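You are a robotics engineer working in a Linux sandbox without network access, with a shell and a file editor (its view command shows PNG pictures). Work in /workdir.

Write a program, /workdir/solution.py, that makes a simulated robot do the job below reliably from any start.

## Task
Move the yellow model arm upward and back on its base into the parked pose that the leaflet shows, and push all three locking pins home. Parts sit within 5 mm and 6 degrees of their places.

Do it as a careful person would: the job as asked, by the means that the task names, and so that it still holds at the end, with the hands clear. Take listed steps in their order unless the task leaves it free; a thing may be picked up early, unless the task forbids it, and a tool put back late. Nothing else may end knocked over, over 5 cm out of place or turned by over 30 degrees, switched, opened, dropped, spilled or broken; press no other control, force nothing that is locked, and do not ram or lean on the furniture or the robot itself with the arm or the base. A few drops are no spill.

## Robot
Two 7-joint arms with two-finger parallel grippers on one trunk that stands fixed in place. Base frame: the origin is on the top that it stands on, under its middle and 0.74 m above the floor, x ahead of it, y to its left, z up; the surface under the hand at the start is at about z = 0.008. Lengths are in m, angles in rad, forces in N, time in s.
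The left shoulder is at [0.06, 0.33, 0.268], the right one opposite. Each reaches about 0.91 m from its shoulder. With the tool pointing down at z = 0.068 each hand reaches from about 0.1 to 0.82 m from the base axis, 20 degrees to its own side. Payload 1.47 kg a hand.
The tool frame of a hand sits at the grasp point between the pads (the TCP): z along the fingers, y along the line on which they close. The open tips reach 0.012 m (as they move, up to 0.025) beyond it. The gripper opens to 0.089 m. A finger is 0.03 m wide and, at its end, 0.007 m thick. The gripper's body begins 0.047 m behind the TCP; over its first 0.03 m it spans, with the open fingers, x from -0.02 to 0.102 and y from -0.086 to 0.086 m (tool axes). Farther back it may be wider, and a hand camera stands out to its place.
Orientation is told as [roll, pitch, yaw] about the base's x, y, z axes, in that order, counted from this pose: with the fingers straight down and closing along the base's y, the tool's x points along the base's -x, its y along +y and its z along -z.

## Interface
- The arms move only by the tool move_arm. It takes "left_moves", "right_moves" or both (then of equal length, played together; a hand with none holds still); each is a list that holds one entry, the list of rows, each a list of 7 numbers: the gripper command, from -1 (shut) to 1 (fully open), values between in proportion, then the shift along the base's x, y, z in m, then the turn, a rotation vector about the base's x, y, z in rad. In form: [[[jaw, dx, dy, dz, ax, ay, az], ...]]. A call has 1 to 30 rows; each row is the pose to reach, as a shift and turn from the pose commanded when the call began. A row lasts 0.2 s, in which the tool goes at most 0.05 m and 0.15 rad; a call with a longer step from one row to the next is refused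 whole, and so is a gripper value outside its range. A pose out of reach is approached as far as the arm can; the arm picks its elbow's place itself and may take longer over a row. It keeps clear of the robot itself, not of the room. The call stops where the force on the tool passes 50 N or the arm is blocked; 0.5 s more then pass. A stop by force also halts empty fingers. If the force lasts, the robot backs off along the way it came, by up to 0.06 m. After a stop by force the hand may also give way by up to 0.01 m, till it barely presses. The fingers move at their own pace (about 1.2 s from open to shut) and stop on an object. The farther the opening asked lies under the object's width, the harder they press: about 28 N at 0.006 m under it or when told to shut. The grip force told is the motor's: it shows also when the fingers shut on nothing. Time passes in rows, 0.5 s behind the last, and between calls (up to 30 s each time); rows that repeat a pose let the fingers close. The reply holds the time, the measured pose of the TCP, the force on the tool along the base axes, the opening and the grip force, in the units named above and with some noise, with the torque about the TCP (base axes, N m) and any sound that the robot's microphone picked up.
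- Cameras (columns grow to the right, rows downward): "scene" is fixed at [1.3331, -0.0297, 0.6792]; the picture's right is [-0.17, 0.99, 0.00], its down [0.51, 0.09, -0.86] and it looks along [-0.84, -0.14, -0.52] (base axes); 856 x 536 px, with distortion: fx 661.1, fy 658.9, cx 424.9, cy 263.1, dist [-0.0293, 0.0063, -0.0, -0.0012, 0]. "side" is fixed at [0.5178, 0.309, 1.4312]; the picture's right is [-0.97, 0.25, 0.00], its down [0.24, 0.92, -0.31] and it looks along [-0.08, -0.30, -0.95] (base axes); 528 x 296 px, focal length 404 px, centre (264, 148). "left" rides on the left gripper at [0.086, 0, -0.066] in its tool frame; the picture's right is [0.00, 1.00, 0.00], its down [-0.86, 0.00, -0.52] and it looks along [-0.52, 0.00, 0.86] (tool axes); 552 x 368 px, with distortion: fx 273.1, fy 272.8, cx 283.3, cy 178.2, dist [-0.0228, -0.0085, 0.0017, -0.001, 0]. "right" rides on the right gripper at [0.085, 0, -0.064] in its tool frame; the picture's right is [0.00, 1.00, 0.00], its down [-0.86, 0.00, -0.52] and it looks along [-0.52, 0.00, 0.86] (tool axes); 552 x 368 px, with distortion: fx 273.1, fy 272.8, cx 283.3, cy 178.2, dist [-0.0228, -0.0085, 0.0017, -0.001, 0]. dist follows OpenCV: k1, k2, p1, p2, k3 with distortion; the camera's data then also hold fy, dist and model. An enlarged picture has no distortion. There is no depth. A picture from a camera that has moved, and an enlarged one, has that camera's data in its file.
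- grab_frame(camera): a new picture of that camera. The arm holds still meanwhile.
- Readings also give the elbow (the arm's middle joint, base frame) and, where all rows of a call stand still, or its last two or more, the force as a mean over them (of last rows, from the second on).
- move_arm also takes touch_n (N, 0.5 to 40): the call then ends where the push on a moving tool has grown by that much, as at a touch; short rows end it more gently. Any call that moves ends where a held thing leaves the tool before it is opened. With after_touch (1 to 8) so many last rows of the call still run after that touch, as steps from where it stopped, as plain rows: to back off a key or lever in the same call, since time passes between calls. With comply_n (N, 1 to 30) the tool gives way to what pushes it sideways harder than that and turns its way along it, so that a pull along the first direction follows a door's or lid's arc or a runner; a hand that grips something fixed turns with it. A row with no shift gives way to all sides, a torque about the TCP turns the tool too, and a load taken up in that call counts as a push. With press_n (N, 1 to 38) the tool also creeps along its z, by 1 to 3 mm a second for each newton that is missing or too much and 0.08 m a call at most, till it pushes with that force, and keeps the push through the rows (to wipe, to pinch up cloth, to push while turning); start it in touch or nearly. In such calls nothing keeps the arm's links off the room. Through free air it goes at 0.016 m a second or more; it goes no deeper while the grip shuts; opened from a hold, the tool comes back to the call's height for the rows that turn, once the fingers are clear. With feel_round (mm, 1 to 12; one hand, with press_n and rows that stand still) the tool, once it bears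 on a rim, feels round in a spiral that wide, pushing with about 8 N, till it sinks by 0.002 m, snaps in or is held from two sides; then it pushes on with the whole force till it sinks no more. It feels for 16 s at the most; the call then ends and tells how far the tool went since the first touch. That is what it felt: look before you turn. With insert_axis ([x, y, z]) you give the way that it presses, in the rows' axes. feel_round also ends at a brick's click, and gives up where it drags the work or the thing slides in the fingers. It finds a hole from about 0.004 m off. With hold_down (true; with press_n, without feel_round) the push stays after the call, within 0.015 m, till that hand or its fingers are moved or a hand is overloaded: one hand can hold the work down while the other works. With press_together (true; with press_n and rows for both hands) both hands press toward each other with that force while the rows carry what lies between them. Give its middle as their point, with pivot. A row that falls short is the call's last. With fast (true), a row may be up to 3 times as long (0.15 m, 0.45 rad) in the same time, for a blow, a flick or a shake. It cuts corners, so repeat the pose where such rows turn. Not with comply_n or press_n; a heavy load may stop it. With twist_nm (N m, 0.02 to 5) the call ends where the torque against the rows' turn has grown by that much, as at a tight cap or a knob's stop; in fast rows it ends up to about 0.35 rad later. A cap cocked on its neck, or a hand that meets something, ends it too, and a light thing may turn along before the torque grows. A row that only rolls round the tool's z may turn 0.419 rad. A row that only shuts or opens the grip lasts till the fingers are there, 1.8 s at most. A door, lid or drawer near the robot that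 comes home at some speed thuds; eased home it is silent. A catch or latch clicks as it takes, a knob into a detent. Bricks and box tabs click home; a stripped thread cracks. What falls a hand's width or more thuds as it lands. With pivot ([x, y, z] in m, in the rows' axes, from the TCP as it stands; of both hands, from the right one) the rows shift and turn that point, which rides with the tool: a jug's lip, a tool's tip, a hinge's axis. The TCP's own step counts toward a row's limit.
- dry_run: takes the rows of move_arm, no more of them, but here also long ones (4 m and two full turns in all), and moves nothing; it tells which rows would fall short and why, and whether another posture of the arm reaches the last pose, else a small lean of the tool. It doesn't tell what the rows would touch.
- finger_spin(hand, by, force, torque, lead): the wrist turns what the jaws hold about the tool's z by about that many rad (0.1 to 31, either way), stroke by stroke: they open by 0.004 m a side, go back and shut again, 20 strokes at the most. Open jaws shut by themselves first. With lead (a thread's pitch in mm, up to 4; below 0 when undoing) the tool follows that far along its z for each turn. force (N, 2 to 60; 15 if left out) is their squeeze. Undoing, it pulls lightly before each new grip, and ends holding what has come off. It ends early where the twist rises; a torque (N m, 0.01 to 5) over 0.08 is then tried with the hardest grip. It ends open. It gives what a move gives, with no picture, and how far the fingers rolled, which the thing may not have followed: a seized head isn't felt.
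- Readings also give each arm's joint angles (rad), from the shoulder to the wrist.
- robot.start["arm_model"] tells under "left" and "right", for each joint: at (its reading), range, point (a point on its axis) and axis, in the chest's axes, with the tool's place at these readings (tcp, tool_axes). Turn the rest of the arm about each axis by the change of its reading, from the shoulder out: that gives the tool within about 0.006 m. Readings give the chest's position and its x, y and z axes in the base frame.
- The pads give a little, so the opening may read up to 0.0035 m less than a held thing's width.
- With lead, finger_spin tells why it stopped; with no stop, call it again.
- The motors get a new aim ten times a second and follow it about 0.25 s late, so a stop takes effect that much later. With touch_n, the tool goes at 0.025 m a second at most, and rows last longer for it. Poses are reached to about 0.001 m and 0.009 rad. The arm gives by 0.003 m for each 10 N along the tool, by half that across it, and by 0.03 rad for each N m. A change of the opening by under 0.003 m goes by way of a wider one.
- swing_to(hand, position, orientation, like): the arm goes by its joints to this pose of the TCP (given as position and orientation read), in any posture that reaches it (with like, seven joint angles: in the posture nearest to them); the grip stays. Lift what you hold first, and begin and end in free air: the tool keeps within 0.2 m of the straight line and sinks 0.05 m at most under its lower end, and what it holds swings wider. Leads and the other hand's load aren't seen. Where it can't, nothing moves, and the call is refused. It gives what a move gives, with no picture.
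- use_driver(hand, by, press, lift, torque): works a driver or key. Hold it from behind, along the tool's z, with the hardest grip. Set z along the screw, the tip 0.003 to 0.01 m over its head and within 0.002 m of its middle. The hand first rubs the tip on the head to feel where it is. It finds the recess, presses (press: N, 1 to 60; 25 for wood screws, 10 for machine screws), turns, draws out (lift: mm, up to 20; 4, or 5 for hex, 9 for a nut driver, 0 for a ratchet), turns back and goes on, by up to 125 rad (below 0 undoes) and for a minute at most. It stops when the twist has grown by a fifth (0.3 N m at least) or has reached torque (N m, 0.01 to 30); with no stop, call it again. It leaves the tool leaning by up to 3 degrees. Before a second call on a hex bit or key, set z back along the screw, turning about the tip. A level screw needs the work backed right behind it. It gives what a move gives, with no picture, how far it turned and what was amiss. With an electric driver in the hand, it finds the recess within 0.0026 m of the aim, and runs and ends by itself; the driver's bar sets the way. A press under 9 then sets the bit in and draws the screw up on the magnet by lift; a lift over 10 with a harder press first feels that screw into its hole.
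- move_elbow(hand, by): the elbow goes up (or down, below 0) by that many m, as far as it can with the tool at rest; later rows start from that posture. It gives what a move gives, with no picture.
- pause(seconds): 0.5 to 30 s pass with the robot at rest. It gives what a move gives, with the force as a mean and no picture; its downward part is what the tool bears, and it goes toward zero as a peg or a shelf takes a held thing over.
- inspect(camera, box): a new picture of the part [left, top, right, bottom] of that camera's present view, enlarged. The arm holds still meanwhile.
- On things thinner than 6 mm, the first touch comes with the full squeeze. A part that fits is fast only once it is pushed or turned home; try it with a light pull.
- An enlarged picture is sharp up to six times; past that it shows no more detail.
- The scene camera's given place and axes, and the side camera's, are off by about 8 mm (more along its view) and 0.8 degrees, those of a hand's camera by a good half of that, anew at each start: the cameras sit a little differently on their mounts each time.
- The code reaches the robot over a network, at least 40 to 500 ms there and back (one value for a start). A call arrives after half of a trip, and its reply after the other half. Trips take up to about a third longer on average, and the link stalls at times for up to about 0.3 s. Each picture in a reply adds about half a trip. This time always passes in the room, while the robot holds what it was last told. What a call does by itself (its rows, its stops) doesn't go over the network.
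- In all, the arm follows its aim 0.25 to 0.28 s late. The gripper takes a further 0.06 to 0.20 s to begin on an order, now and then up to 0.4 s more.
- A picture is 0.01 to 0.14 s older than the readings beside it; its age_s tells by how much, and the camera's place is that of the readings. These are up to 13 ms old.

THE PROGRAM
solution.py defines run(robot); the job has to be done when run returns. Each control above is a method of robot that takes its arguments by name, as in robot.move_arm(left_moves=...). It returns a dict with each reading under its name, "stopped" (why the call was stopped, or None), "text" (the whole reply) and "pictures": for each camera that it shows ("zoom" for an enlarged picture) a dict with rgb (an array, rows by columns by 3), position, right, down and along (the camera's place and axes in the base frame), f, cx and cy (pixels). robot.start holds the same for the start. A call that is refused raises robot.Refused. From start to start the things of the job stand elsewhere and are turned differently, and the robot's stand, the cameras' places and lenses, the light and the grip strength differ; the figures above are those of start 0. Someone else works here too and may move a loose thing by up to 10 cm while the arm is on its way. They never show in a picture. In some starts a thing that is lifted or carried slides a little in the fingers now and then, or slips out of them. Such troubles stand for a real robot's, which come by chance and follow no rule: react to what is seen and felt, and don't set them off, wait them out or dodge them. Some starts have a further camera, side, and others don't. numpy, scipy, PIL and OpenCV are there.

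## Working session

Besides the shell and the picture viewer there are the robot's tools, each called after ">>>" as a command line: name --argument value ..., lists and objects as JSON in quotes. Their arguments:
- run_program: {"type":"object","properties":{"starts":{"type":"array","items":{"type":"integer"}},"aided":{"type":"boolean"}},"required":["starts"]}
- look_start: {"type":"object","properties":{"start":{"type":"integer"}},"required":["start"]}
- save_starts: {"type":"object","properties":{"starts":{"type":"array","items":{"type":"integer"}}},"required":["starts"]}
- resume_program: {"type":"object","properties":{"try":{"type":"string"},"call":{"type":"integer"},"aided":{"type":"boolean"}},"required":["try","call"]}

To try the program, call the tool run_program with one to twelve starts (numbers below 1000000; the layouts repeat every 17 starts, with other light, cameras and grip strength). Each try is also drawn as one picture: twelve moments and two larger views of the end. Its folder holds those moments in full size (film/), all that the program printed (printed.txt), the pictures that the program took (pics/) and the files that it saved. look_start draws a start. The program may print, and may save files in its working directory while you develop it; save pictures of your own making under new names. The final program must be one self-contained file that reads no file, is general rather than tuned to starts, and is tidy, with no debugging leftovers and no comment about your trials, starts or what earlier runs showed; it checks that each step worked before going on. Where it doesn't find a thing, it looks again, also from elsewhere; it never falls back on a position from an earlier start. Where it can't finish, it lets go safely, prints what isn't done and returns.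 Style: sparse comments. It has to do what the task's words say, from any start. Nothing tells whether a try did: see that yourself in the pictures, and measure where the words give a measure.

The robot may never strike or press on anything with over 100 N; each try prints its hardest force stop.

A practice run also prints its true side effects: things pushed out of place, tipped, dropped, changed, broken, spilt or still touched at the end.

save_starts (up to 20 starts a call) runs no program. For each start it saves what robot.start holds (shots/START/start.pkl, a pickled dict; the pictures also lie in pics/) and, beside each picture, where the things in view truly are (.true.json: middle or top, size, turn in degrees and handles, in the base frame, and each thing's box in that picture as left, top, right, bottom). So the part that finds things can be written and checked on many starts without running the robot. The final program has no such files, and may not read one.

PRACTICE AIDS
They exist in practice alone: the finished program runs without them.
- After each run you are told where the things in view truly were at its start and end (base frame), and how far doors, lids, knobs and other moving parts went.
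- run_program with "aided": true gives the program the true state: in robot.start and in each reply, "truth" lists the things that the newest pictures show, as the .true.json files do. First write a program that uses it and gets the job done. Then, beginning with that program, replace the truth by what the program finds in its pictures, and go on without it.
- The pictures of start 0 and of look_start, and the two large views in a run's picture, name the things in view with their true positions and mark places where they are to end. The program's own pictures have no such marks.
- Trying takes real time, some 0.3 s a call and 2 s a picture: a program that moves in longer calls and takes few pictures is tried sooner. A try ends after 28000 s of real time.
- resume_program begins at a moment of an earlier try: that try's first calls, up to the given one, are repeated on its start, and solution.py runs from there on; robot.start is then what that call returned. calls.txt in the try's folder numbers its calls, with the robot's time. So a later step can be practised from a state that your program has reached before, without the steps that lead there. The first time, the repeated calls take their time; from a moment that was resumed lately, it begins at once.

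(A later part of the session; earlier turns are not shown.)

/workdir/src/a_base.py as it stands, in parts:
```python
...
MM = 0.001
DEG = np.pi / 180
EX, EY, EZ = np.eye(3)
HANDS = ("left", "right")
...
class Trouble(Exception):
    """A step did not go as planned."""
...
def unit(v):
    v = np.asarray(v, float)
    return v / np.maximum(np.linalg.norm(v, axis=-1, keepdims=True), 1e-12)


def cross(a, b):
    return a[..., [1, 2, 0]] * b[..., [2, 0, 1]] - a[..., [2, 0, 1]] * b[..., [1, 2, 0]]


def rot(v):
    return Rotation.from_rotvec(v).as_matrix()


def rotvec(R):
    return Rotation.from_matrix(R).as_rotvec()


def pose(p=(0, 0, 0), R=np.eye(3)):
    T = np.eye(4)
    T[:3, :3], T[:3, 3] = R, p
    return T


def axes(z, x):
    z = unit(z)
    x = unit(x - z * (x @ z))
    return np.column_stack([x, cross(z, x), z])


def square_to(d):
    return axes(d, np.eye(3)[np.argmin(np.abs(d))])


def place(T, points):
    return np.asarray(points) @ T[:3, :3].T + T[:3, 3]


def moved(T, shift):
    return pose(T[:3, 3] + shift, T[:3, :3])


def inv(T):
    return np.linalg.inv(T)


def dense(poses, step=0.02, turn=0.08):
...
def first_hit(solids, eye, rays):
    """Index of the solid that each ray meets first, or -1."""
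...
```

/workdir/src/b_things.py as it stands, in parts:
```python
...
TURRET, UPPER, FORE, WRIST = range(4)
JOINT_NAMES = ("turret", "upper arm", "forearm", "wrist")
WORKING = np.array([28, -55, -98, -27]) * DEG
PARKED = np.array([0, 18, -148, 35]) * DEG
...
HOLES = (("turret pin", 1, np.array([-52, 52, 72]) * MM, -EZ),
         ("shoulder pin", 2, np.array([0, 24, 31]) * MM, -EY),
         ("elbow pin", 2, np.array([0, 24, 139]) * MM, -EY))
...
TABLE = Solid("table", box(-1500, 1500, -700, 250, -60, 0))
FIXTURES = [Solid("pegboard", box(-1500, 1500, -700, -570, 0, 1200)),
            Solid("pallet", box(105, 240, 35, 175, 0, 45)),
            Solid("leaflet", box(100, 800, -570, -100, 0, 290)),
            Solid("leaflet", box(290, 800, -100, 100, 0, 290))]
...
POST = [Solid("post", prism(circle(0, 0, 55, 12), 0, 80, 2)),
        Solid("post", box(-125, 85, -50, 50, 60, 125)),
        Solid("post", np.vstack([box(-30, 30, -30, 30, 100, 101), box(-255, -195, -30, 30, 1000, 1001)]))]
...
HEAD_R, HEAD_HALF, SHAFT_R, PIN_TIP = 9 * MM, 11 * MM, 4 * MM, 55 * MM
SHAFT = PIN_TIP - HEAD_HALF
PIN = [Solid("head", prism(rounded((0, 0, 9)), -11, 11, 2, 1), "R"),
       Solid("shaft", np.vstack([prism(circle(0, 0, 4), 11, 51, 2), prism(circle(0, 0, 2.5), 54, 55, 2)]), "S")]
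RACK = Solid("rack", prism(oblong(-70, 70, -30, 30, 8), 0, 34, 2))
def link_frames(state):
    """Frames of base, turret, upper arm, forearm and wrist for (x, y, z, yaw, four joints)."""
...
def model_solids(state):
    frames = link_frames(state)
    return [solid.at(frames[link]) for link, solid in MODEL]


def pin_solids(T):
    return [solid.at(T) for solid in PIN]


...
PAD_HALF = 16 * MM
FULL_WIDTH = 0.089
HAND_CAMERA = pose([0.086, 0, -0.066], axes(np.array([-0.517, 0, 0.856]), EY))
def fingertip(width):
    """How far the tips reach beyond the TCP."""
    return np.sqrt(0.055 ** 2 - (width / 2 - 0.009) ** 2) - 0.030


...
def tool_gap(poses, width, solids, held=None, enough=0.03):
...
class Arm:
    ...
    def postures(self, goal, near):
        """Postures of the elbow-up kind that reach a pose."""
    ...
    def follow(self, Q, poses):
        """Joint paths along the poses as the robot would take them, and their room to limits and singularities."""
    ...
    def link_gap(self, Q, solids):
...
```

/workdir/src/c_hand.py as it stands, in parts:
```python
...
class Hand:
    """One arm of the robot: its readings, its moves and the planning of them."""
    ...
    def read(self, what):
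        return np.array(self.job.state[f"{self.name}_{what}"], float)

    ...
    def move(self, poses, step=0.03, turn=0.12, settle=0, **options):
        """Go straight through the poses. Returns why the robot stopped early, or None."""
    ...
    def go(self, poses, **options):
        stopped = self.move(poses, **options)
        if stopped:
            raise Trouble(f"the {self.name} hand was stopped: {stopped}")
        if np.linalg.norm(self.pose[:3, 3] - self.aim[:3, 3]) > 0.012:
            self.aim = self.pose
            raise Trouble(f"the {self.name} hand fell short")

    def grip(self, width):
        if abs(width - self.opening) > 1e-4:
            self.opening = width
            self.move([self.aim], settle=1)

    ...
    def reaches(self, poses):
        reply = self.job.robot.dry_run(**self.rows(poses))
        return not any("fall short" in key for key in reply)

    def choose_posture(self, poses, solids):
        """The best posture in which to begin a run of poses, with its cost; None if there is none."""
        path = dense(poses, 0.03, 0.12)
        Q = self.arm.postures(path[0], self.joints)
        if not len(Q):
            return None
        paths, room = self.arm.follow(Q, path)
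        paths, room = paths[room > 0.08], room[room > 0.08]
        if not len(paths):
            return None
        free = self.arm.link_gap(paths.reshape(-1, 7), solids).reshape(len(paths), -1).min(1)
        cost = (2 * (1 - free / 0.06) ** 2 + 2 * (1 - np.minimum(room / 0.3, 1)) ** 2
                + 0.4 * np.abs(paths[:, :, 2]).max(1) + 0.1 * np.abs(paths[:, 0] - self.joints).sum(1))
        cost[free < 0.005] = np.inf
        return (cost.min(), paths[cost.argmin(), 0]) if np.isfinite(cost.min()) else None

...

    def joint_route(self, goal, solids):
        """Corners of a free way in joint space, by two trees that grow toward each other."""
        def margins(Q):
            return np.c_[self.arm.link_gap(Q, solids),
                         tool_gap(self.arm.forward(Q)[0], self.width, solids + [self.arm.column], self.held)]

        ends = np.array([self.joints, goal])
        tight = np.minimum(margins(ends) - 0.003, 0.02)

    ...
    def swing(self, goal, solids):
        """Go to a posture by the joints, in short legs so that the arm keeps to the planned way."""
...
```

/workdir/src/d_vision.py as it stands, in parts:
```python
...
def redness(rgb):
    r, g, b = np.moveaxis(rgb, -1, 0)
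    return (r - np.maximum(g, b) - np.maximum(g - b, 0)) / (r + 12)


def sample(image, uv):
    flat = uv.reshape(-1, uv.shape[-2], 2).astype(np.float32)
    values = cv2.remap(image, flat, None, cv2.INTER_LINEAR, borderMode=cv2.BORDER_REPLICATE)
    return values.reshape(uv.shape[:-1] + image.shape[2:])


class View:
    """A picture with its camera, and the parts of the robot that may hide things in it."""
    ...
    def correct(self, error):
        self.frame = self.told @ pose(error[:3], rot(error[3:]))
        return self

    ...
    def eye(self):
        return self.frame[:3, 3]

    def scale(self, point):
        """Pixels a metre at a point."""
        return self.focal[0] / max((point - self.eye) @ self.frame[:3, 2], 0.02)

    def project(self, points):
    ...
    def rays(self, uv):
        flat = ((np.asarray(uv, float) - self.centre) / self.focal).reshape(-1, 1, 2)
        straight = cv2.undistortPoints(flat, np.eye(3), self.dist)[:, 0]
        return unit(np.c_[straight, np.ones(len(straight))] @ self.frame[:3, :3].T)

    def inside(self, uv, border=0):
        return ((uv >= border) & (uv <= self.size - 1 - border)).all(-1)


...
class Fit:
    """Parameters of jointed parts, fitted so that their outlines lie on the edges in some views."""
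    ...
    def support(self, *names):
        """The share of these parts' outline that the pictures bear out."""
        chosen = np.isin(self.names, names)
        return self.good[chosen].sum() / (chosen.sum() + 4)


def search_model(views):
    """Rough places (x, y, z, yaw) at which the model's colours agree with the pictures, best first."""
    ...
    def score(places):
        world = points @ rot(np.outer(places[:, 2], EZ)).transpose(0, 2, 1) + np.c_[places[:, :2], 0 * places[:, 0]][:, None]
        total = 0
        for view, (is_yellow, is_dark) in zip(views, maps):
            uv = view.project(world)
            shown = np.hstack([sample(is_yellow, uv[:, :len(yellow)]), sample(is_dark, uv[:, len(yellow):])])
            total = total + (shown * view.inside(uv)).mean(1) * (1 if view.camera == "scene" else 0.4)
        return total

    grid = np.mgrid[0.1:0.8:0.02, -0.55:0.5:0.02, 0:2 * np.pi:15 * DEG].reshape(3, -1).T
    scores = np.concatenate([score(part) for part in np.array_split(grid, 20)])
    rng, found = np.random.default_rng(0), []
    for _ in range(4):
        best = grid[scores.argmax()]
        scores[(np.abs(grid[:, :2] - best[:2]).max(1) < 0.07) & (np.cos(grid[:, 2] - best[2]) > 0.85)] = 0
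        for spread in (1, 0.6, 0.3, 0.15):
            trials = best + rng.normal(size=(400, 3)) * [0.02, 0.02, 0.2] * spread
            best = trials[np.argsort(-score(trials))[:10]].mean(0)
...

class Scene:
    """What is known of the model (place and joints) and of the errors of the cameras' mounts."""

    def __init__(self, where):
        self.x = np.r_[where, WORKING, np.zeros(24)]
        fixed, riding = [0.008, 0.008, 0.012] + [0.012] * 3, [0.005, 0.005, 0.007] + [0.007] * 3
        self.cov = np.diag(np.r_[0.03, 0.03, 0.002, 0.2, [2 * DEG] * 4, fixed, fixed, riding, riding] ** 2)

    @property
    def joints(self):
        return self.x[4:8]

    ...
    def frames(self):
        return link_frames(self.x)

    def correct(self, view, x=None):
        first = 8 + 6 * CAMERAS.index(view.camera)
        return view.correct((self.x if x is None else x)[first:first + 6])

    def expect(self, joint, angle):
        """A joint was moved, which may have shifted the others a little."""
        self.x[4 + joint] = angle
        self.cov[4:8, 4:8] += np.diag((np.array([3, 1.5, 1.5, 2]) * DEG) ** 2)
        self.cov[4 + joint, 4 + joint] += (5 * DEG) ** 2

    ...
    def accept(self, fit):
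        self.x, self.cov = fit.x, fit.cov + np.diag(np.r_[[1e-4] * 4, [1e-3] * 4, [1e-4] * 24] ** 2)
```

```bash
cd /workdir/src; grep '^up ' ../runs/006_start5/printed.txt | sed 's/left.*F/F/; s/T .*//' | tr '\n' ';'; grep "^{" ../runs/006_start5/printed.txt
python3 - <<'E'
import re
s=open('d_vision.py').read()
a=s.index("    grid = np.mgrid[0.1:0.8"); b=s.index("class Scene:")
s=s[:a]+'''    grid = np.mgrid[0.1:0.8:0.015, -0.55:0.5:0.015, 0:2 * np.pi:12 * DEG].reshape(3, -1).T
    scores = np.concatenate([score(part) for part in np.array_split(grid, 40)])
    for _ in range(25):
        best = grid[scores.argmax()]
        scores[(np.abs(grid[:, :2] - best[:2]).max(1) < 0.02) & (np.cos(grid[:, 2] - best[2]) > 0.95)] = 0
        yield np.r_[best[:2], 0, best[2]]


'''+s[b:]
s=s.replace('''    def __init__(self, where):
        self.x = np.r_[where, WORKING, np.zeros(24)]''','''    @classmethod
    def locate(cls, views):
        for where in search_model(views):
            scene = cls(where)
            fit = scene.fit(views, (16, 12, 10, 8, 6, 4, 3, 2, 2))
            if min(fit.support("upper"), fit.support("elbow", "fore"), fit.support("block", "flange")) > 0.6:
                scene.accept(fit)
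                return scene
        return None

    def __init__(self, where):
        self.x = np.r_[where, WORKING, np.zeros(24)]''')
s+='''def red_heads(view):
    """Where red blobs of a pin head's size lie, taken to be on the table unless their size says otherwise."""
    mask = cv2.morphologyEx(np.uint8(redness(cv2.blur(view.rgb, (2, 2))) > 0.33), cv2.MORPH_CLOSE, np.ones((3, 3)))
    cv2.drawContours(mask, cv2.findContours(mask, cv2.RETR_EXTERNAL, cv2.CHAIN_APPROX_SIMPLE)[0], -1, 1, -1)
    depth = cv2.distanceTransform(mask, cv2.DIST_L2, cv2.DIST_MASK_PRECISE)
    pixels = np.argwhere(mask)[:, ::-1]
    inset = depth[mask > 0]
    heads = []
    while len(pixels) and inset.max() > 1.9:
        radius, away = inset.max(), np.linalg.norm(pixels - pixels[inset.argmax()], axis=1)
        ray = view.rays(pixels[(away < 1.4 * radius) & (inset > 0.45 * radius)].mean(0))[0]
        keep = away > 1.7 * radius + 2
        pixels, inset = pixels[keep], inset[keep]
        if ray[2] < -0.15:
            head = view.eye + ray * (HEAD_R - view.eye[2]) / ray[2]
            size = radius / view.scale(head) / HEAD_R
            if 0.55 < size < 1.5:
                heads.append(view.eye + (head - view.eye) / size if size > 1.08 and radius > 25 else head)
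    return heads


def pin_pose(head, direction):
    """A pin's frame, with x as nearly downward as it can be."""
    return pose(head, axes(direction, -EZ) if abs(direction[2]) < 0.99 else square_to(direction))


def fit_pin(view, starts, spread, others=()):
    """The pin pose that best fits the view from one of the starts, and how well. Spread: x, y, z, roll, pitch."""
    def nudged(start, x):
        return start @ pose(x[:3], rot(np.r_[x[3:], 0]))

    def attempt(start, reaches, x=None):
        return Fit([(0, s) for s in PIN], lambda x: [nudged(start, x)], np.zeros(5), np.diag(np.square(spread)),
                   [view], reaches, 0.17 * MM, x)

    def worth(fit):
        return (fit.support("head") + fit.support("shaft")) / 2

    fits = [(attempt(start, (14, 9, 6, 4)), start, penalty) for start, penalty in starts]
    fit, start, _ = max(fits, key=lambda f: worth(f[0]) - f[2])
    fit = attempt(start, (4, 3, 2), fit.x)
    return nudged(start, fit.x), worth(fit)


def loose_pin(view, head):
    """The pose of the pin whose head shows about there, or None."""
    heads = [h for h in red_heads(view) if np.linalg.norm(cross(unit(head - view.eye), h - view.eye)) < 0.02]
    if not heads:
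        return None
    head = min(heads, key=lambda h: np.linalg.norm(cross(unit(head - view.eye), h - view.eye)))
    smooth = cv2.GaussianBlur(view.rgb, (0, 0), 0.25 * MM * view.scale(head))
    along, across = np.arange(20, 50) * MM, np.arange(-6, 6.1, 0.5) * MM
    azimuth = np.arange(0, 360, 2) * DEG

    def starts(rise, count, penalty):
        ways = np.c_[np.cos(azimuth) * np.cos(rise), np.sin(azimuth) * np.cos(rise), np.full(len(azimuth), np.sin(rise))]
        sides = unit(cross(ways, head - view.eye))
        strips = head + ways[:, None, None] * along[:, None, None] + sides[:, None, None] * across[:, None]
        profiles = sample(smooth, view.project(strips)).reshape(len(ways), 3, 10, -1, 3).mean(2)
        steps = np.abs(np.diff(profiles, axis=2)).sum(3)
        streak = np.minimum(steps[..., :12].sum(2), steps[..., 12:].sum(2)).min(1)
        found = []
        for _ in range(count):
            best = ways[streak.argmax()]
            streak[np.cos(azimuth - azimuth[streak.argmax()]) > 0.97] = 0
            found.append((pin_pose(head, best), penalty))
        return found

    lying = starts(0, 3, 0) + starts(-20 * DEG, 1, 0.04) + starts(12 * DEG, 1, 0.04)
    pin, worth = fit_pin(view, lying, (0.003, 0.004, 0.004, 0.15, 0.08))
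    if worth < 0.6:
        steep = starts(40 * DEG, 2, 0) + starts(-45 * DEG, 2, 0) + [(pin_pose(head + 0.002 * EZ, EZ), 0)]
        other = fit_pin(view, steep, (0.006, 0.006, 0.006, 0.15, 0.15))
        pin, worth = other if other[1] > worth + 0.1 else (pin, worth)
    return pin_pose(pin[:3, 3], pin[:3, 2]) if worth > 0.4 else None


def held_pin(view, tool, grasp):
    """The pin's pose in the tool frame, which the pads keep in their middle plane; None if it isn't seen."""
    spread = (0.002, 0.001, 0.004, 0.012, 0.1)
    pin, worth = fit_pin(view, [(tool @ grasp, 0)], spread)
    if worth < 0.7:
        starts = [(tool @ grasp @ pose((0, 0, slide), rot(pitch * DEG * EY)), 0)
                  for slide in np.arange(-12, 13, 4) * MM for pitch in (-30, -15, 0, 15, 30)]
        other = fit_pin(view, starts, np.multiply(spread, (2, 1, 1, 1, 1)))
        pin, worth = other if other[1] > worth else (pin, worth)
    pin = inv(tool) @ pin
    flat = np.array([1, 0, 1])
    return pose(pin[:3, 3] * flat, axes(pin[:3, 2] * flat, grasp[:3, 0])) if worth > 0.45 else None


def find_rack(view, model):
    return None


'''
s=s.replace("def fit_pin(view, starts, spread, others=()):","def fit_pin(view, starts, spread):")
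open('d_vision.py','w').write(s)

s=open('c_hand.py').read()
a=s.index("    def choose_posture"); b=s.index("    def joint_route")
s=s[:a]+'''    def rate(self, Q, poses, solids, berth=0.005):
        """Run from these postures through the poses: first and last postures and costs of those that can, best first."""
        paths, room = self.arm.follow(Q, dense(poses, 0.035, 0.15))
        paths, room = paths[room > 12 * berth], room[room > 12 * berth]
        if not len(paths):
            return []
        free = self.arm.link_gap(paths.reshape(-1, 7), solids).reshape(len(paths), -1).min(1)
        cost = (1.5 * (1 - free / 0.06) ** 2 + 1.5 * (1 - np.minimum(room / 0.3, 1)) ** 2
                + 0.3 * np.abs(paths[:, :, 2]).max(1) + 0.3 * (paths[:, :, 5].min(1) < 0)
                + 0.05 * np.abs(paths[:, 0] - self.joints).sum(1))
        return [(cost[i], paths[i, 0], paths[i, -1]) for i in np.argsort(cost) if free[i] > berth]

    def options(self, poses, solids):
        Q = self.arm.postures(poses[0], self.joints)
        return self.rate(Q, poses, solids) if len(Q) else []

    def can_follow(self, poses, solids):
        return bool(self.rate(self.joints[None], [self.aim, *poses], solids, 0))

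'''+s[b:]
s=s.replace("solids + [self.arm.column], self.held)]","solids + [self.arm.column])]")
open('c_hand.py','w').write(s)
E
cat > e_plan.py <<'E'
# ---------------------------------------------------------------- planning the hands' work

HOVER, LIFT = 0.08, 0.06
SHUT_TIP = fingertip(0)
PALM_OPENING = 0.051


class Push:
    """One way for a hand to work a joint of the model: a contact that rides on a link."""

    # Link, fingertip's place on it, way off the contact, turn of the fingers, and how far to overdrive.
    CONTACTS = {
        (UPPER, 1): (2, (0.0388, 0.004, 0.115), EX, EZ, 3 * DEG),
        (FORE, -1): (3, (-0.0302, -0.022, 0.1), -EX, EZ, 1.7 * DEG),
        (WRIST, 1): (4, (0, 0.004, 0.033), 0 * EX, EZ, 0.5 * DEG),
        (TURRET, -1): (4, (0, 0.024, 0.033), EY, EX, 0.3 * DEG),
        (TURRET, 1): (2, (0, 0.028, 0.17), EY, EZ, 1.5 * DEG)}

    def __init__(self, state, joint, flip, lean):
        self.state, self.joint = state[:8].copy(), joint
        way = 1 if PARKED[joint] > state[4 + joint] else -1
        way = way if (joint, way) in self.CONTACTS else -way
        self.link, tip, self.off, x, over = self.CONTACTS[joint, way]
        self.opening = PALM_OPENING if joint == WRIST else 0
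        turn = axes(-EY, x * flip) @ rot(lean * EY)
        self.contact = pose(tip + EY * PAD_HALF * abs(np.sin(lean)) - turn[:, 2] * SHUT_TIP, turn)
        first, last = state[4 + joint], PARKED[joint] + way * over
        self.angles = np.linspace(first, last, int(abs(last - first) / (4 * DEG)) + 2)

    def at(self, angle, off=0.0, out=0.0):
        self.state[4 + self.joint] = angle
        return link_frames(self.state)[self.link] @ moved(self.contact, self.off * off + EY * out)

    @property
    def approach(self):
        return [self.at(self.angles[0], 0.006, out) for out in (0.08, 0)]

    @property
    def sweep(self):
        return [self.at(angle) for angle in self.angles]

    @property
    def retreat(self):
        return [self.at(PARKED[self.joint], 0.006, out) for out in (0, 0.14)]

    def fits(self):
        for angle in np.linspace(self.angles[0], PARKED[self.joint], 5):
            poses = [self.at(angle, 0.004, out) for out in (0, 0.015, 0.04)]
            if tool_gap(poses, self.opening, model_solids(self.state)).min() < 0.001:
                return False
        return True


class Grasp:
    """A way to hold a pin: its pose in the tool frame, and the hand's roll about it from straight above."""

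    def __init__(self, tilt, side=1, roll=0, along=0.0, play=0.007, cost=0.0):
        """Tilt leans the hand back along the pin; side 1 has the tip under the hand's camera."""
        self.roll, self.cost = roll * DEG, cost
        self.width = 2 * (HEAD_R if along < 0.02 else SHAFT_R)
        self.opening = self.width + 2 * play
        flip = -1 if tilt < 0 else 1
        t, side = abs(tilt) * DEG, side * flip
        way, down = np.array([side * np.cos(t), 0, np.sin(t)]), np.array([-side * np.sin(t), 0, np.cos(t)])
        bite = 0.0072 if abs(roll) > 30 else 0.0072 - (self.opening / 2 + 0.007) * abs(np.sin(self.roll))
        length = min(2 * PAD_HALF / np.cos(t), bite / max(np.sin(t) * np.cos(t), 1e-6))
        middle = np.array([-side * PAD_HALF, 0, fingertip(self.width)]) - down * bite + way * (length / 2 - bite * np.tan(t))
        self.pin = pose(middle - flip * way * along, axes(flip * way, down))

    def tool(self, pin):
        return pin @ pose(R=rot(self.roll * EZ)) @ inv(self.pin)


def inserting_grasps():
    grasps = [Grasp(tilt, 1, roll, along, play, cost + abs(roll) * 0.05 + abs(along) * 80 + (0.007 - play) * 100)
              for tilt, cost in ((25, 0), (15, 0.05), (35, 0.3), (5, 0.15))
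              for roll, along, play in ((0, 0, 0.007), (0, 0, 0.004), (0, -0.005, 0.004), (8, 0, 0.004), (-8, 0, 0.004))]
    return sorted(grasps, key=lambda g: g.cost)


def shifting_grasps():
    grasps = [Grasp(tilt, side, roll, along, play, abs(tilt) * 0.015 + abs(roll) * 0.05 + abs(along) * 30 + (0.007 - play) * 100)
              for tilt in (0, 20, 35, -20, -35) for side in (1, -1) for along in (0, 0.007, -0.007, 0.014, 0.031, 0.042)
              for roll, play in ((0, 0.007), (0, 0.003), (10, 0.003), (-10, 0.003))]
    return sorted(grasps, key=lambda g: g.cost)


def standing_grasps():
    return [Grasp(tilt, side, roll, along, 0.007) for tilt in (-45, -55, 45) for along in (0.005, 0)
            for side in (1, -1) for roll in range(45, 360, 54)]


INSERTING, SHIFTING, STANDING = inserting_grasps(), shifting_grasps(), standing_grasps()


def pick_poses(tool):
    return [tool @ pose(-HOVER * EZ), tool, moved(tool, LIFT * EZ)]


def carry_routes(start, end, held, model):
    """Ways to carry a pin between two tool poses, low ones first; the hand may turn either way round."""
    a, b = (start @ held)[:3, 3], (end @ held)[:3, 3]
    turn = end[:3, :3] @ start[:3, :3].T
    quaternion = Rotation.from_matrix(turn).as_quat()
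    yaw = (2 * np.arctan2(quaternion[2], quaternion[3]) + np.pi) % (2 * np.pi) - np.pi
    lean = rotvec(rot(-yaw * EZ) @ turn)
    beside = place(model, (-0.2, 0.1, 0))[:2]
    for yaw in (yaw, yaw - 2 * np.pi * np.sign(yaw))[:1 + (abs(yaw) > 0.9)]:
        routes = []
        for via, height in ((None, 0), ((a + b)[:2] / 2, 0.13), (beside, 0.09), (beside, 0.15)):
            corners = np.array([a, b] if via is None else [a, np.r_[via, height], b])
            run = np.r_[0, np.cumsum(np.linalg.norm(np.diff(corners, axis=0), axis=1) + 1e-4)]
            for early in (1, 0.6):
                route = []
                for share in np.unique(np.r_[np.linspace(0, 1, 11), run / run[-1]].round(4)):
                    done = min(1, share / early)
                    R = rot(done * yaw * EZ) @ rot(share * lean) @ start[:3, :3]
                    route.append(pose([np.interp(share * run[-1], run, c) for c in corners.T] - R @ held[:3, 3], R))
                routes.append(route)
        yield routes


def best_carry(hand, postures, start, end, after, held, solids, model):
    """The cheapest carry from these postures at the start: cost, index of the posture, poses. None if there is none."""
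    found = []
    for routes in carry_routes(start, end, held, model):
        for extra, route in enumerate(routes):
            if tool_gap(dense(route, 0.025, 0.2), 2 * HEAD_R, solids + [hand.arm.column], held, 0.012).min() < 0.01:
                continue
            for cost, first, _ in hand.rate(postures, route + after, solids)[:1]:
                turning = sum(np.linalg.norm(rotvec(B[:3, :3] @ A[:3, :3].T)) for A, B in zip(route, route[1:]))
                found.append((cost + 0.05 * extra + 0.1 * turning, np.abs(postures - first).sum(1).argmin(), route))
            break
    return min(found, key=lambda f: f[0], default=None)


class Insertion:
    """Tool poses for putting a held pin into a hole, with the hand at some angle round it."""

    def __init__(self, hole, angle, held):
        self.hole, self.angle, self.held = hole, angle, held
        corners = np.array([[x, 0, fingertip(2 * HEAD_R)] for x in (PAD_HALF, -PAD_HALF)])
        self.lead = place(inv(held), corners)[:, 2].max() - HEAD_HALF
        self.depth = SHAFT - max(self.lead, 0) - 0.007

    def at(self, depth, aside=(0, 0)):
        return self.hole @ pose(R=rot(self.angle * EZ)) @ pose((*aside, depth - PIN_TIP)) @ inv(self.held)

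    def reached(self, tool):
        return place(inv(self.hole) @ tool @ self.held, PIN_TIP * EZ)[2]

    def pusher(self):
        """The same for the shut fingers' leading edge on the back of the head."""
        edge = max(([x, 0, SHUT_TIP] for x in (PAD_HALF, -PAD_HALF)), key=lambda p: p @ self.held[:3, 2])
        turn = self.held[:3, :3]
        return Insertion(self.hole, self.angle, pose(edge + turn @ (-0.002, 0, HEAD_HALF), turn))

    def gap(self, solids):
        push = self.pusher()
        return min(tool_gap([self.at(d) for d in (self.depth, 0.01, -0.01, -0.04)], 0.028, solids).min(),
                   tool_gap([push.at(d) for d in (SHAFT + 0.002, 0.02)], 0, solids).min())


E
cat > f_job.py <<'E'
# ---------------------------------------------------------------- the job

class Job:
    def __init__(self, robot):
        self.robot, self.state = robot, robot.start
        self.hands = self.left, self.right = [Hand(self, name) for name in HANDS]
        self.lenses = {name: View(picture, name) for name, picture in robot.start["pictures"].items()}
        self.mounts = {hand.name: inv(hand.pose) @ self.lenses[hand.name].told for hand in self.hands}
        self.scene, self.rack = None, None
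        self.calibrated, self.failed = set(), set()
        self.pins, self.entered, self.home = [], {}, set()

    # -------- what is where

    @property
    def model(self):
        return self.scene.frames[0]

    def hole(self, index):
        _, link, mouth, way = HOLES[index]
        return self.scene.frames[link] @ pose(mouth, square_to(way))

    def seated(self, index):
        depth = SHAFT if index in self.home else self.entered[index].depth
        return self.hole(index) @ pose((depth - PIN_TIP) * EZ)

    def body(self, hand):
        return hand.arm.solids(hand.joints, hand.width)

    def obstacles(self, hand, without=None, roaming=False, model=True):
        """What a hand must keep off. A roaming hand also stays above all loose things, wherever they are."""
        solids = [s.at(self.model) for s in FIXTURES] + POST + self.body(self.hands[hand is self.left])
        solids.append(TABLE.at(moved(self.model, 0.03 * roaming * EZ)))
        solids += model_solids(self.scene.x) if model else []
        solids += [RACK.at(self.rack)] if self.rack is not None else []
        solids += [s for pin in self.pins if pin is not without for s in pin_solids(pin)]
        return solids + [s for i in self.entered if i is not without for s in pin_solids(self.seated(i))]

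    # -------- looking

    def lens(self, camera):
        lens = self.lenses[camera]
        if camera in HANDS:
            lens.told = self.hands[HANDS.index(camera)].pose @ self.mounts[camera]
        return self.scene.correct(lens) if self.scene else lens

    def look(self, camera, points=None, margin=0.0):
        """A new picture, enlarged round the points as far as that helps."""
        lens, zoom = self.lens(camera), None
        if points is not None:
            uv = lens.project(np.array(points)).clip(0, lens.size)
            span = (np.ptp(uv, axis=0) + 2 * margin * lens.scale(np.mean(points, 0))) / lens.size
            half = lens.size * max(span.max(), 1 / 6) / 2
            if span.max() < 0.85:
                middle = ((uv.min(0) + uv.max(0)) / 2).clip(half, lens.size - half)
                zoom = [int(v) for v in np.r_[middle - half, middle + half]]
        reply = self.robot.inspect(camera=camera, box=zoom) if zoom else self.robot.grab_frame(camera=camera)
        view = View(reply["pictures"]["zoom" if zoom else camera], camera, self.screens(camera))
        return self.scene.correct(view) if self.scene else view

    def screens(self, camera):
        return [s for hand in self.hands for s in self.body(hand) if camera != hand.name or s.name != "camera"] + POST

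    def look_at_model(self, camera):
        return self.look(camera, np.vstack([s.corners for s in model_solids(self.scene.x)[1:]]), 0.02)

    def go_to_one_of(self, hand, poses):
        """Take the hand to the easiest of the poses."""
        solids = self.obstacles(hand, roaming=True)
        ways = []
        for rank, T in enumerate(poses):
            if tool_gap([T], hand.width, solids + [hand.arm.column])[0] > 0.025:
                ways += [(cost + 0.05 * rank, q, T) for cost, q, _ in hand.options([T], solids)[:1]]
            if ways and min(way[0] for way in ways) < 0.7:
                break
        if not ways:
            raise Trouble(f"the {hand.name} hand can't get to where it should go")
        _, q, T = min(ways, key=lambda way: way[0])
        hand.swing(q, solids)
        hand.go([T], settle=1)

    def view_from(self, hand, target, distance, azimuth, elevation, rolls=(0, 45, -45, 90, -90, 135, -135, 180)):
        """Point a hand's camera at a place of the model frame, from about this direction (degrees)."""
        poses = []
        for turn, rise, back in ((0, 0, 0), (20, 0, 0), (-20, 10, 0), (0, -20, 0), (0, 15, 0.06), (180, -20, 0.06)):
            a, e = (azimuth + turn) * DEG, (elevation + rise) * DEG
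            out, right = np.array([np.cos(a) * np.cos(e), np.sin(a) * np.cos(e), np.sin(e)]), rot(a * EZ) @ EY
            camera = self.model @ pose(target + out * (distance + back), axes(-out, right))
            poses += [camera @ pose(R=rot(roll * DEG * EZ) @ rot(-0.1 * EX)) @ inv(HAND_CAMERA) for roll in rolls]
        self.go_to_one_of(hand, poses)

    def stow(self, hand):
        """Take a hand up and out of the other's way."""
        base, outward = hand.arm.points[0] * (1, 1, 0), 90 if hand is self.left else 25
        poses = []
        for heading, reach, height in ((0, 0.48, 0.45), (10, 0.45, 0.5), (-20, 0.4, 0.5), (-10, 0.5, 0.55)):
            way = self.model[:3, :3] @ rot((outward + heading) * DEG * EZ) @ EX
            poses += [pose(base + reach * way + height * EZ, axes(-EZ, rot(a * DEG * EZ) @ way)) for a in (-90, 90, 0)]
        self.go_to_one_of(hand, poses)

    # -------- finding the model

    def find_model(self):
        views = [View(picture, name, self.screens(name)) for name, picture in self.robot.start["pictures"].items()]
        self.scene = Scene.locate(views)
        for hand in self.hands:
            hand.move([moved(hand.aim, 0.07 * EZ)])
        if self.scene is None:
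            views += [self.look(name) for name in self.lenses]
            self.scene = Scene.locate(views)
        if self.scene is None:
            raise Trouble("the model arm is not to be seen")
        self.stow(self.right)
        for azimuth, elevation, rolls in ((165, 60, (180, 135, -135, 90)), (140, 35, (90, 60, 120)),
                                          (120, 35, (-90, -60, -120)), (115, 20, (0, 30, -30))):
            try:
                self.view_from(self.left, (0.06, 0.03, 0.12), 0.36, azimuth, elevation, rolls)
            except Trouble:
                continue
            views.append(self.look_at_model("left"))
        views += [self.look_at_model(name) for name in self.lenses if name not in HANDS]
        scene = Scene.locate(views)
        if scene is None or np.diag(scene.cov)[:3].max() > 0.001 ** 2:
            raise Trouble("the model arm could not be measured")
        self.scene = scene
        self.calibrated.add(self.left)

    def calibrate(self, hand):
        if hand in self.calibrated:
            return
        views = []
        for azimuth, elevation, rolls in ((-150, 50, (0, 45, -45, 180)), (170, 45, (90, -90, 135, -135))):
            self.view_from(hand, (0, 0, 0.13), 0.36, azimuth, elevation, rolls)
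            views.append(self.look_at_model(hand.name))
        fit = self.scene.fit(views, (24, 16, 12, 8, 6, 4, 3, 2))
        if fit.support("upper", "elbow", "block") < 0.5:
            raise Trouble(f"the {hand.name} camera does not show the model as expected")
        self.scene.accept(fit)
        self.calibrated.add(hand)

    def measure_joints(self):
        """Fit the joints to new pictures; failing that, look from elsewhere and search each joint's range."""
        groups = (("disc", "upright"), ("upper",), ("elbow", "fore"), ("wrist", "palm"))

        def worth(fit):
            return min(fit.support(*names) for names in groups)

        views = [self.look_at_model("left"), self.look_at_model("scene")]
        fit = self.scene.fit(views, (12, 8, 6, 4, 3, 2))
        if worth(fit) < 0.45:
            self.view_from(self.left, (0.04, 0.02, 0.18), 0.42, 100 + self.scene.joints[TURRET] / DEG, 20)
            views.append(self.look_at_model("left"))
            fit = self.scene.fit(views, (12, 8, 6, 4, 3, 2))
        for joint in (TURRET, UPPER, FORE, WRIST) * 2:
            if worth(fit) >= 0.45:
                break
            self.scene.cov[4 + joint, 4 + joint] += 1
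            for angle in np.linspace(WORKING[joint], PARKED[joint], 7):
                start = fit.x.copy()
                start[4 + joint] = angle
                other = self.scene.fit(views, (16, 12, 8, 6, 4, 3, 2), start)
                fit = other if other.good.mean() > fit.good.mean() else fit
        if worth(fit) < 0.3:
            raise Trouble("the model's joints could not be measured")
        self.scene.accept(fit)

    # -------- parking the model

    def unparked(self):
        allowed = np.array([1.2, 1.0, 1.0, 3.0]) * DEG
        return [j for j in (UPPER, FORE, WRIST, TURRET) if abs(self.scene.joints[j] - PARKED[j]) > allowed[j]]

    def work_joint(self, joint):
        hand = self.left
        fixed = self.obstacles(hand, model=False) + model_solids(self.scene.x)[:3]
        fixed = [s for s in fixed if s.name not in ("head", "shaft")]
        ways = []
        for lean in np.array([0, 25, -25, 40, -40]) * DEG:
            for flip in (1, -1):
                push = Push(self.scene.x, joint, flip, lean)
                poses = push.approach + push.sweep + push.retreat
                if push.fits() and tool_gap(dense(poses), push.opening, fixed).min() > 0.004:
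                    ways += [(cost + abs(lean), q, push) for cost, q, _ in hand.options(poses, fixed)[:1]]
            if ways and min(way[0] for way in ways) < 1.2:
                break
        if not ways:
            raise Trouble(f"the hand can't get at the {JOINT_NAMES[joint]}")
        _, q, push = min(ways, key=lambda way: way[0])
        hand.grip(push.opening)
        hand.swing(q, self.obstacles(hand, roaming=True))
        hand.go([push.approach[0], push.at(push.angles[0], 0.006, 0.04)], step=0.02)
        retreat = None
        try:
            hand.go(push.approach[1:], step=0.005, touch_n=6)
            if joint == WRIST:
                hand.grip(0.034)
            hand.move(push.sweep, step=0.009, turn=0.075, touch_n=22)
            if np.linalg.norm(hand.pose[:3, 3] - push.sweep[-1][:3, 3]) < 0.02:
                retreat = push.retreat
            self.scene.expect(joint, PARKED[joint])
        finally:
            hand.grip(push.opening)
            here = hand.pose @ inv(push.contact)
            retreat = retreat or [here @ moved(push.contact, push.off * 0.006 + EY * out) for out in (0, 0.14)]
            hand.move(retreat[:1], step=0.005)
            hand.move(retreat[1:], step=0.02, settle=2)

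    def park(self):
        for _ in range(10):
            todo = self.unparked()
            if not todo:
                return
            try:
                self.work_joint(todo[0])
            except Trouble as trouble:
                print(trouble)
            self.measure_joints()
        if self.unparked():
            raise Trouble("the model arm does not stay in its parked pose")

    # -------- finding the pins

    def heads_in(self, view):
        """Red heads on the bench, leaving out the leaflet's drawings and the pins that are in."""
        decoys = [s.at(self.model) for s in FIXTURES if s.name != "pallet"] + model_solids(self.scene.x)[3:]
        heads = []
        for head in red_heads(view):
            ray, (x, y, _) = unit(head - view.eye), place(inv(self.model), head)
            seated = any(np.linalg.norm(cross(ray, self.seated(i)[:3, 3] - view.eye)) < 0.018 for i in self.entered)
            on_bench = -0.56 < y < 0.27 and head[0] + 0.15 > min(h.arm.points[0, 0] for h in self.hands) - 0.2 and x > -0.7
            if on_bench and not seated and first_hit(decoys, view.eye, ray[None])[0] < 0:
                heads.append(head)
        return heads

    def measure_pin(self, hand, head):
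        return loose_pin(self.look(hand.name, [head], 0.06), head)

    def scan(self, hand, target=None):
        """Bring the pins and the rack up to date from where the hand is; the target pin is measured afresh."""
        view = self.look(hand.name)
        rack = find_rack(view, self.scene)
        self.rack = self.rack if rack is None else rack
        heads, blinds = self.heads_in(view), view.screens + model_solids(self.scene.x)
        blinds += [RACK.at(self.rack)] if self.rack is not None else []

        def apart(pin, head):
            return np.linalg.norm(cross(unit(head - view.eye), pin[:3, 3] - view.eye))

        def hidden(pin):
            points = pin[:3, 3] + np.vstack([np.eye(3), -np.eye(3)[:2]]) * HEAD_R
            return (not view.inside(view.project(points), 4).all()
                    or (first_hit(blinds, view.eye, unit(points - view.eye)) >= 0).any())

        self.pins = [pin for pin in self.pins if pin is not target
                     and (hidden(pin) or any(apart(pin, head) < 0.004 for head in heads))]
        for head in heads:
            if not any(apart(pin, head) < 0.013 for pin in self.pins):
                pin = self.measure_pin(hand, head)
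                if pin is not None:
                    self.pins.append(pin)
        self.pins = self.pins[-3:]

    def survey(self):
        """Look over the bench until all loose pins are known, first where the fixed cameras show something red."""
        def places():
            yield (-0.26, 0.05, 0)
            for camera in self.lenses:
                if camera not in HANDS:
                    for head in self.heads_in(self.look(camera)):
                        if not any(np.linalg.norm(pin[:3, 3] - head) < 0.03 for pin in self.pins):
                            yield place(inv(self.model), head)
            yield from ((-0.2, -0.12, 0), (-0.36, 0.14, 0), (0, 0.14, 0), (-0.42, -0.05, 0), (-0.1, -0.2, 0))

        for target in places():
            try:
                self.view_from(self.left, target, 0.36, 90, 80, (0, 90, -90, 180, 45, -45, 135, -135))
            except Trouble:
                continue
            self.scan(self.left)
            if len(self.pins) + len(self.entered) >= len(HOLES):
                return

    # -------- planning for the pins

    def picks(self, hand, pin, grasps):
        """The grasps by which the hand can pick a pin up, each with its poses and the postures that serve."""
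        solids = self.obstacles(hand, without=pin) + [hand.arm.column]
        ground = [s for s in solids if s.name in ("table", "plate")]
        others = [s for s in solids if s not in ground]
        for grasp in grasps:
            if (hand, grasp, *np.round(pin[:2, 3] / 0.02)) in self.failed:
                continue
            poses = pick_poses(grasp.tool(pin))
            if tool_gap(poses[1:2], grasp.opening, ground)[0] < 0.0006:
                continue
            if (tool_gap(poses[1:2], grasp.opening, others)[0] < 0.0015
                    or tool_gap(dense(poses[:2], 0.01), grasp.opening, others).min() < 0.0015
                    or tool_gap(dense(poses[1:], 0.015), grasp.width, others).min() < 0.0015):
                continue
            options = hand.options(poses, solids[:-1])[:8]
            if options:
                yield grasp, poses, options

    def plan_insertion(self, pin, index):
        """The best way to pick this pin and put it straight into a hole: cost, grasp, posture, insertion, carry."""
        hand, solids, plans = self.left, self.obstacles(self.left, without=pin), []
        tilts = set()
        for grasp, poses, options in self.picks(hand, pin, INSERTING):
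            if (tilt := round(grasp.pin[2, 2], 2)) in tilts:
                continue
            tilts.add(tilt)
            lifted = np.array([last for _, _, last in options])
            for angle in np.arange(0, 360, 30) * DEG:
                insertion = Insertion(self.hole(index), angle, grasp.pin)
                front, deep = insertion.at(-0.04), insertion.at(insertion.depth)
                gap = -1 if front[2, 2] > 0.1 else insertion.gap(solids)
                carry = gap > 0.0025 and best_carry(hand, lifted, poses[2], front, [deep], grasp.pin, solids, self.model)
                if carry:
                    cost, k, route = carry
                    cost += grasp.cost + 0.7 * options[k][0] + 200 * max(0.005 - gap, 0)
                    plans.append((cost, grasp, options[k][1], insertion, route))
            if plans and min(plan[0] for plan in plans) < 2:
                break
        return min(plans, key=lambda plan: plan[0], default=None)

    def resting_places(self, without=None):
        """Poses in which a pin lies free on the bench, the roomiest first."""
        things = [s for s in self.obstacles(self.left, without) if s.low[2] < 0.04 and s.name != "table"]
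        things.append(self.left.arm.column)
        spots = place(self.model, np.mgrid[-0.36:-0.14:0.02, -0.1:0.17:0.02, HEAD_R:1].reshape(3, -1).T)
        room = gap(spots[:, None], 0, things, 0.075)
        from_base = np.linalg.norm((spots - self.left.arm.points[0])[:, :2], axis=1)
        merit = room - 0.4 * np.maximum(0.33 - from_base, 0) - 0.15 * np.maximum(place(inv(self.model), spots)[:, 0] + 0.2, 0)
        for _ in range(4):
            spot = spots[merit.argmax()]
            merit[np.linalg.norm(spots - spot, axis=1) < 0.05] = -1
            for heading in (0, -45, -90, 45, -135, 90, 180, 135):
                pin = pin_pose(spot, self.model[:3, :3] @ rot(heading * DEG * EZ) @ EX)
                if gap(place(pin, np.outer((0, 0.03, 0.055), EZ)), 0, things) > 0.02:
                    yield pin

    def plan_lay_down(self, hand, postures, start, held, without=None, index=None):
        """Where and how to lay a held pin down, so that it can go from there into the hole if one is named."""
        solids = self.obstacles(hand, without)
        loose = [s for s in solids if s.name != "table"]
        for pin in self.resting_places(without):
            tool = pin @ inv(held)
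            sunk = max(0.0, 0.001 - tool_gap([tool], 0.03, [TABLE.at(self.model)])[0])
            hover, tool, above = pick_poses(moved(tool, sunk * EZ))
            if sunk > 0.015 or tool_gap(dense([above, tool, hover]), 0.034, loose).min() < 0.005:
                continue
            carry = best_carry(hand, postures, start, above, [tool, hover], held, solids, self.model)
            if carry and (index is None or self.would_serve(pin, index, without)):
                return carry + (tool,)
        return None

    def would_serve(self, pin, index, without):
        pins = self.pins
        self.pins = [p for p in pins if p is not without]
        plan = self.plan_insertion(pin, index)
        self.pins = pins
        return plan is not None

    # -------- handling the pins

    def pick(self, hand, pin, grasp, posture, onward):
        """Pick a pin up after a last look; False if it, or something near it, is no longer as planned."""
        poses = pick_poses(grasp.tool(pin))
        hand.grip(grasp.opening)
        hand.swing(posture, self.obstacles(hand, roaming=True))
        hand.go(poses[:1], settle=1)
        self.scan(hand, pin)
        seen = min(self.pins, key=lambda p: np.linalg.norm(p[:3, 3] - pin[:3, 3]), default=None)
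        if seen is None or np.linalg.norm(seen[:3, 3] - pin[:3, 3]) > 0.008 or seen[:3, 2] @ pin[:3, 2] < 0.97:
            return False
        heading = np.arctan2(*seen[1::-1, 2]) - np.arctan2(*pin[1::-1, 2]) if abs(pin[2, 2]) < 0.7 else 0
        tool = grasp.tool(pose(seen[:3, 3], rot(heading * EZ) @ pin[:3, :3]))
        tool = moved(tool, EZ * max(0.0, 0.0012 - tool_gap([tool], grasp.opening, [TABLE.at(self.model)])[0]))
        poses, solids = pick_poses(tool), self.obstacles(hand, without=seen)
        if (tool_gap(dense(poses[:2], 0.01), grasp.opening, solids).min() < 0.0003
                or not hand.can_follow(poses + onward, solids) or not hand.reaches(poses + onward)):
            self.failed.add((hand, grasp, *np.round(seen[:2, 3] / 0.02)))
            return False
        try:
            hand.go([tool @ pose(-0.045 * EZ)], step=0.015)
            hand.move([tool @ pose(-0.012 * EZ)], step=0.005, touch_n=5) or hand.move([tool], step=0.002, touch_n=5)
            if np.linalg.norm(hand.pose[:3, 3] - tool[:3, 3]) > 0.003:
                raise Trouble("the fingers met something on the way down to a pin")
            hand.grip(0)
            if abs(hand.width - grasp.width) > 0.003:
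                raise Trouble("the fingers did not close on the pin")
        except Trouble:
            self.failed.add((hand, grasp, *np.round(seen[:2, 3] / 0.02)))
            hand.grip(grasp.opening)
            hand.move(poses[:1], step=0.015)
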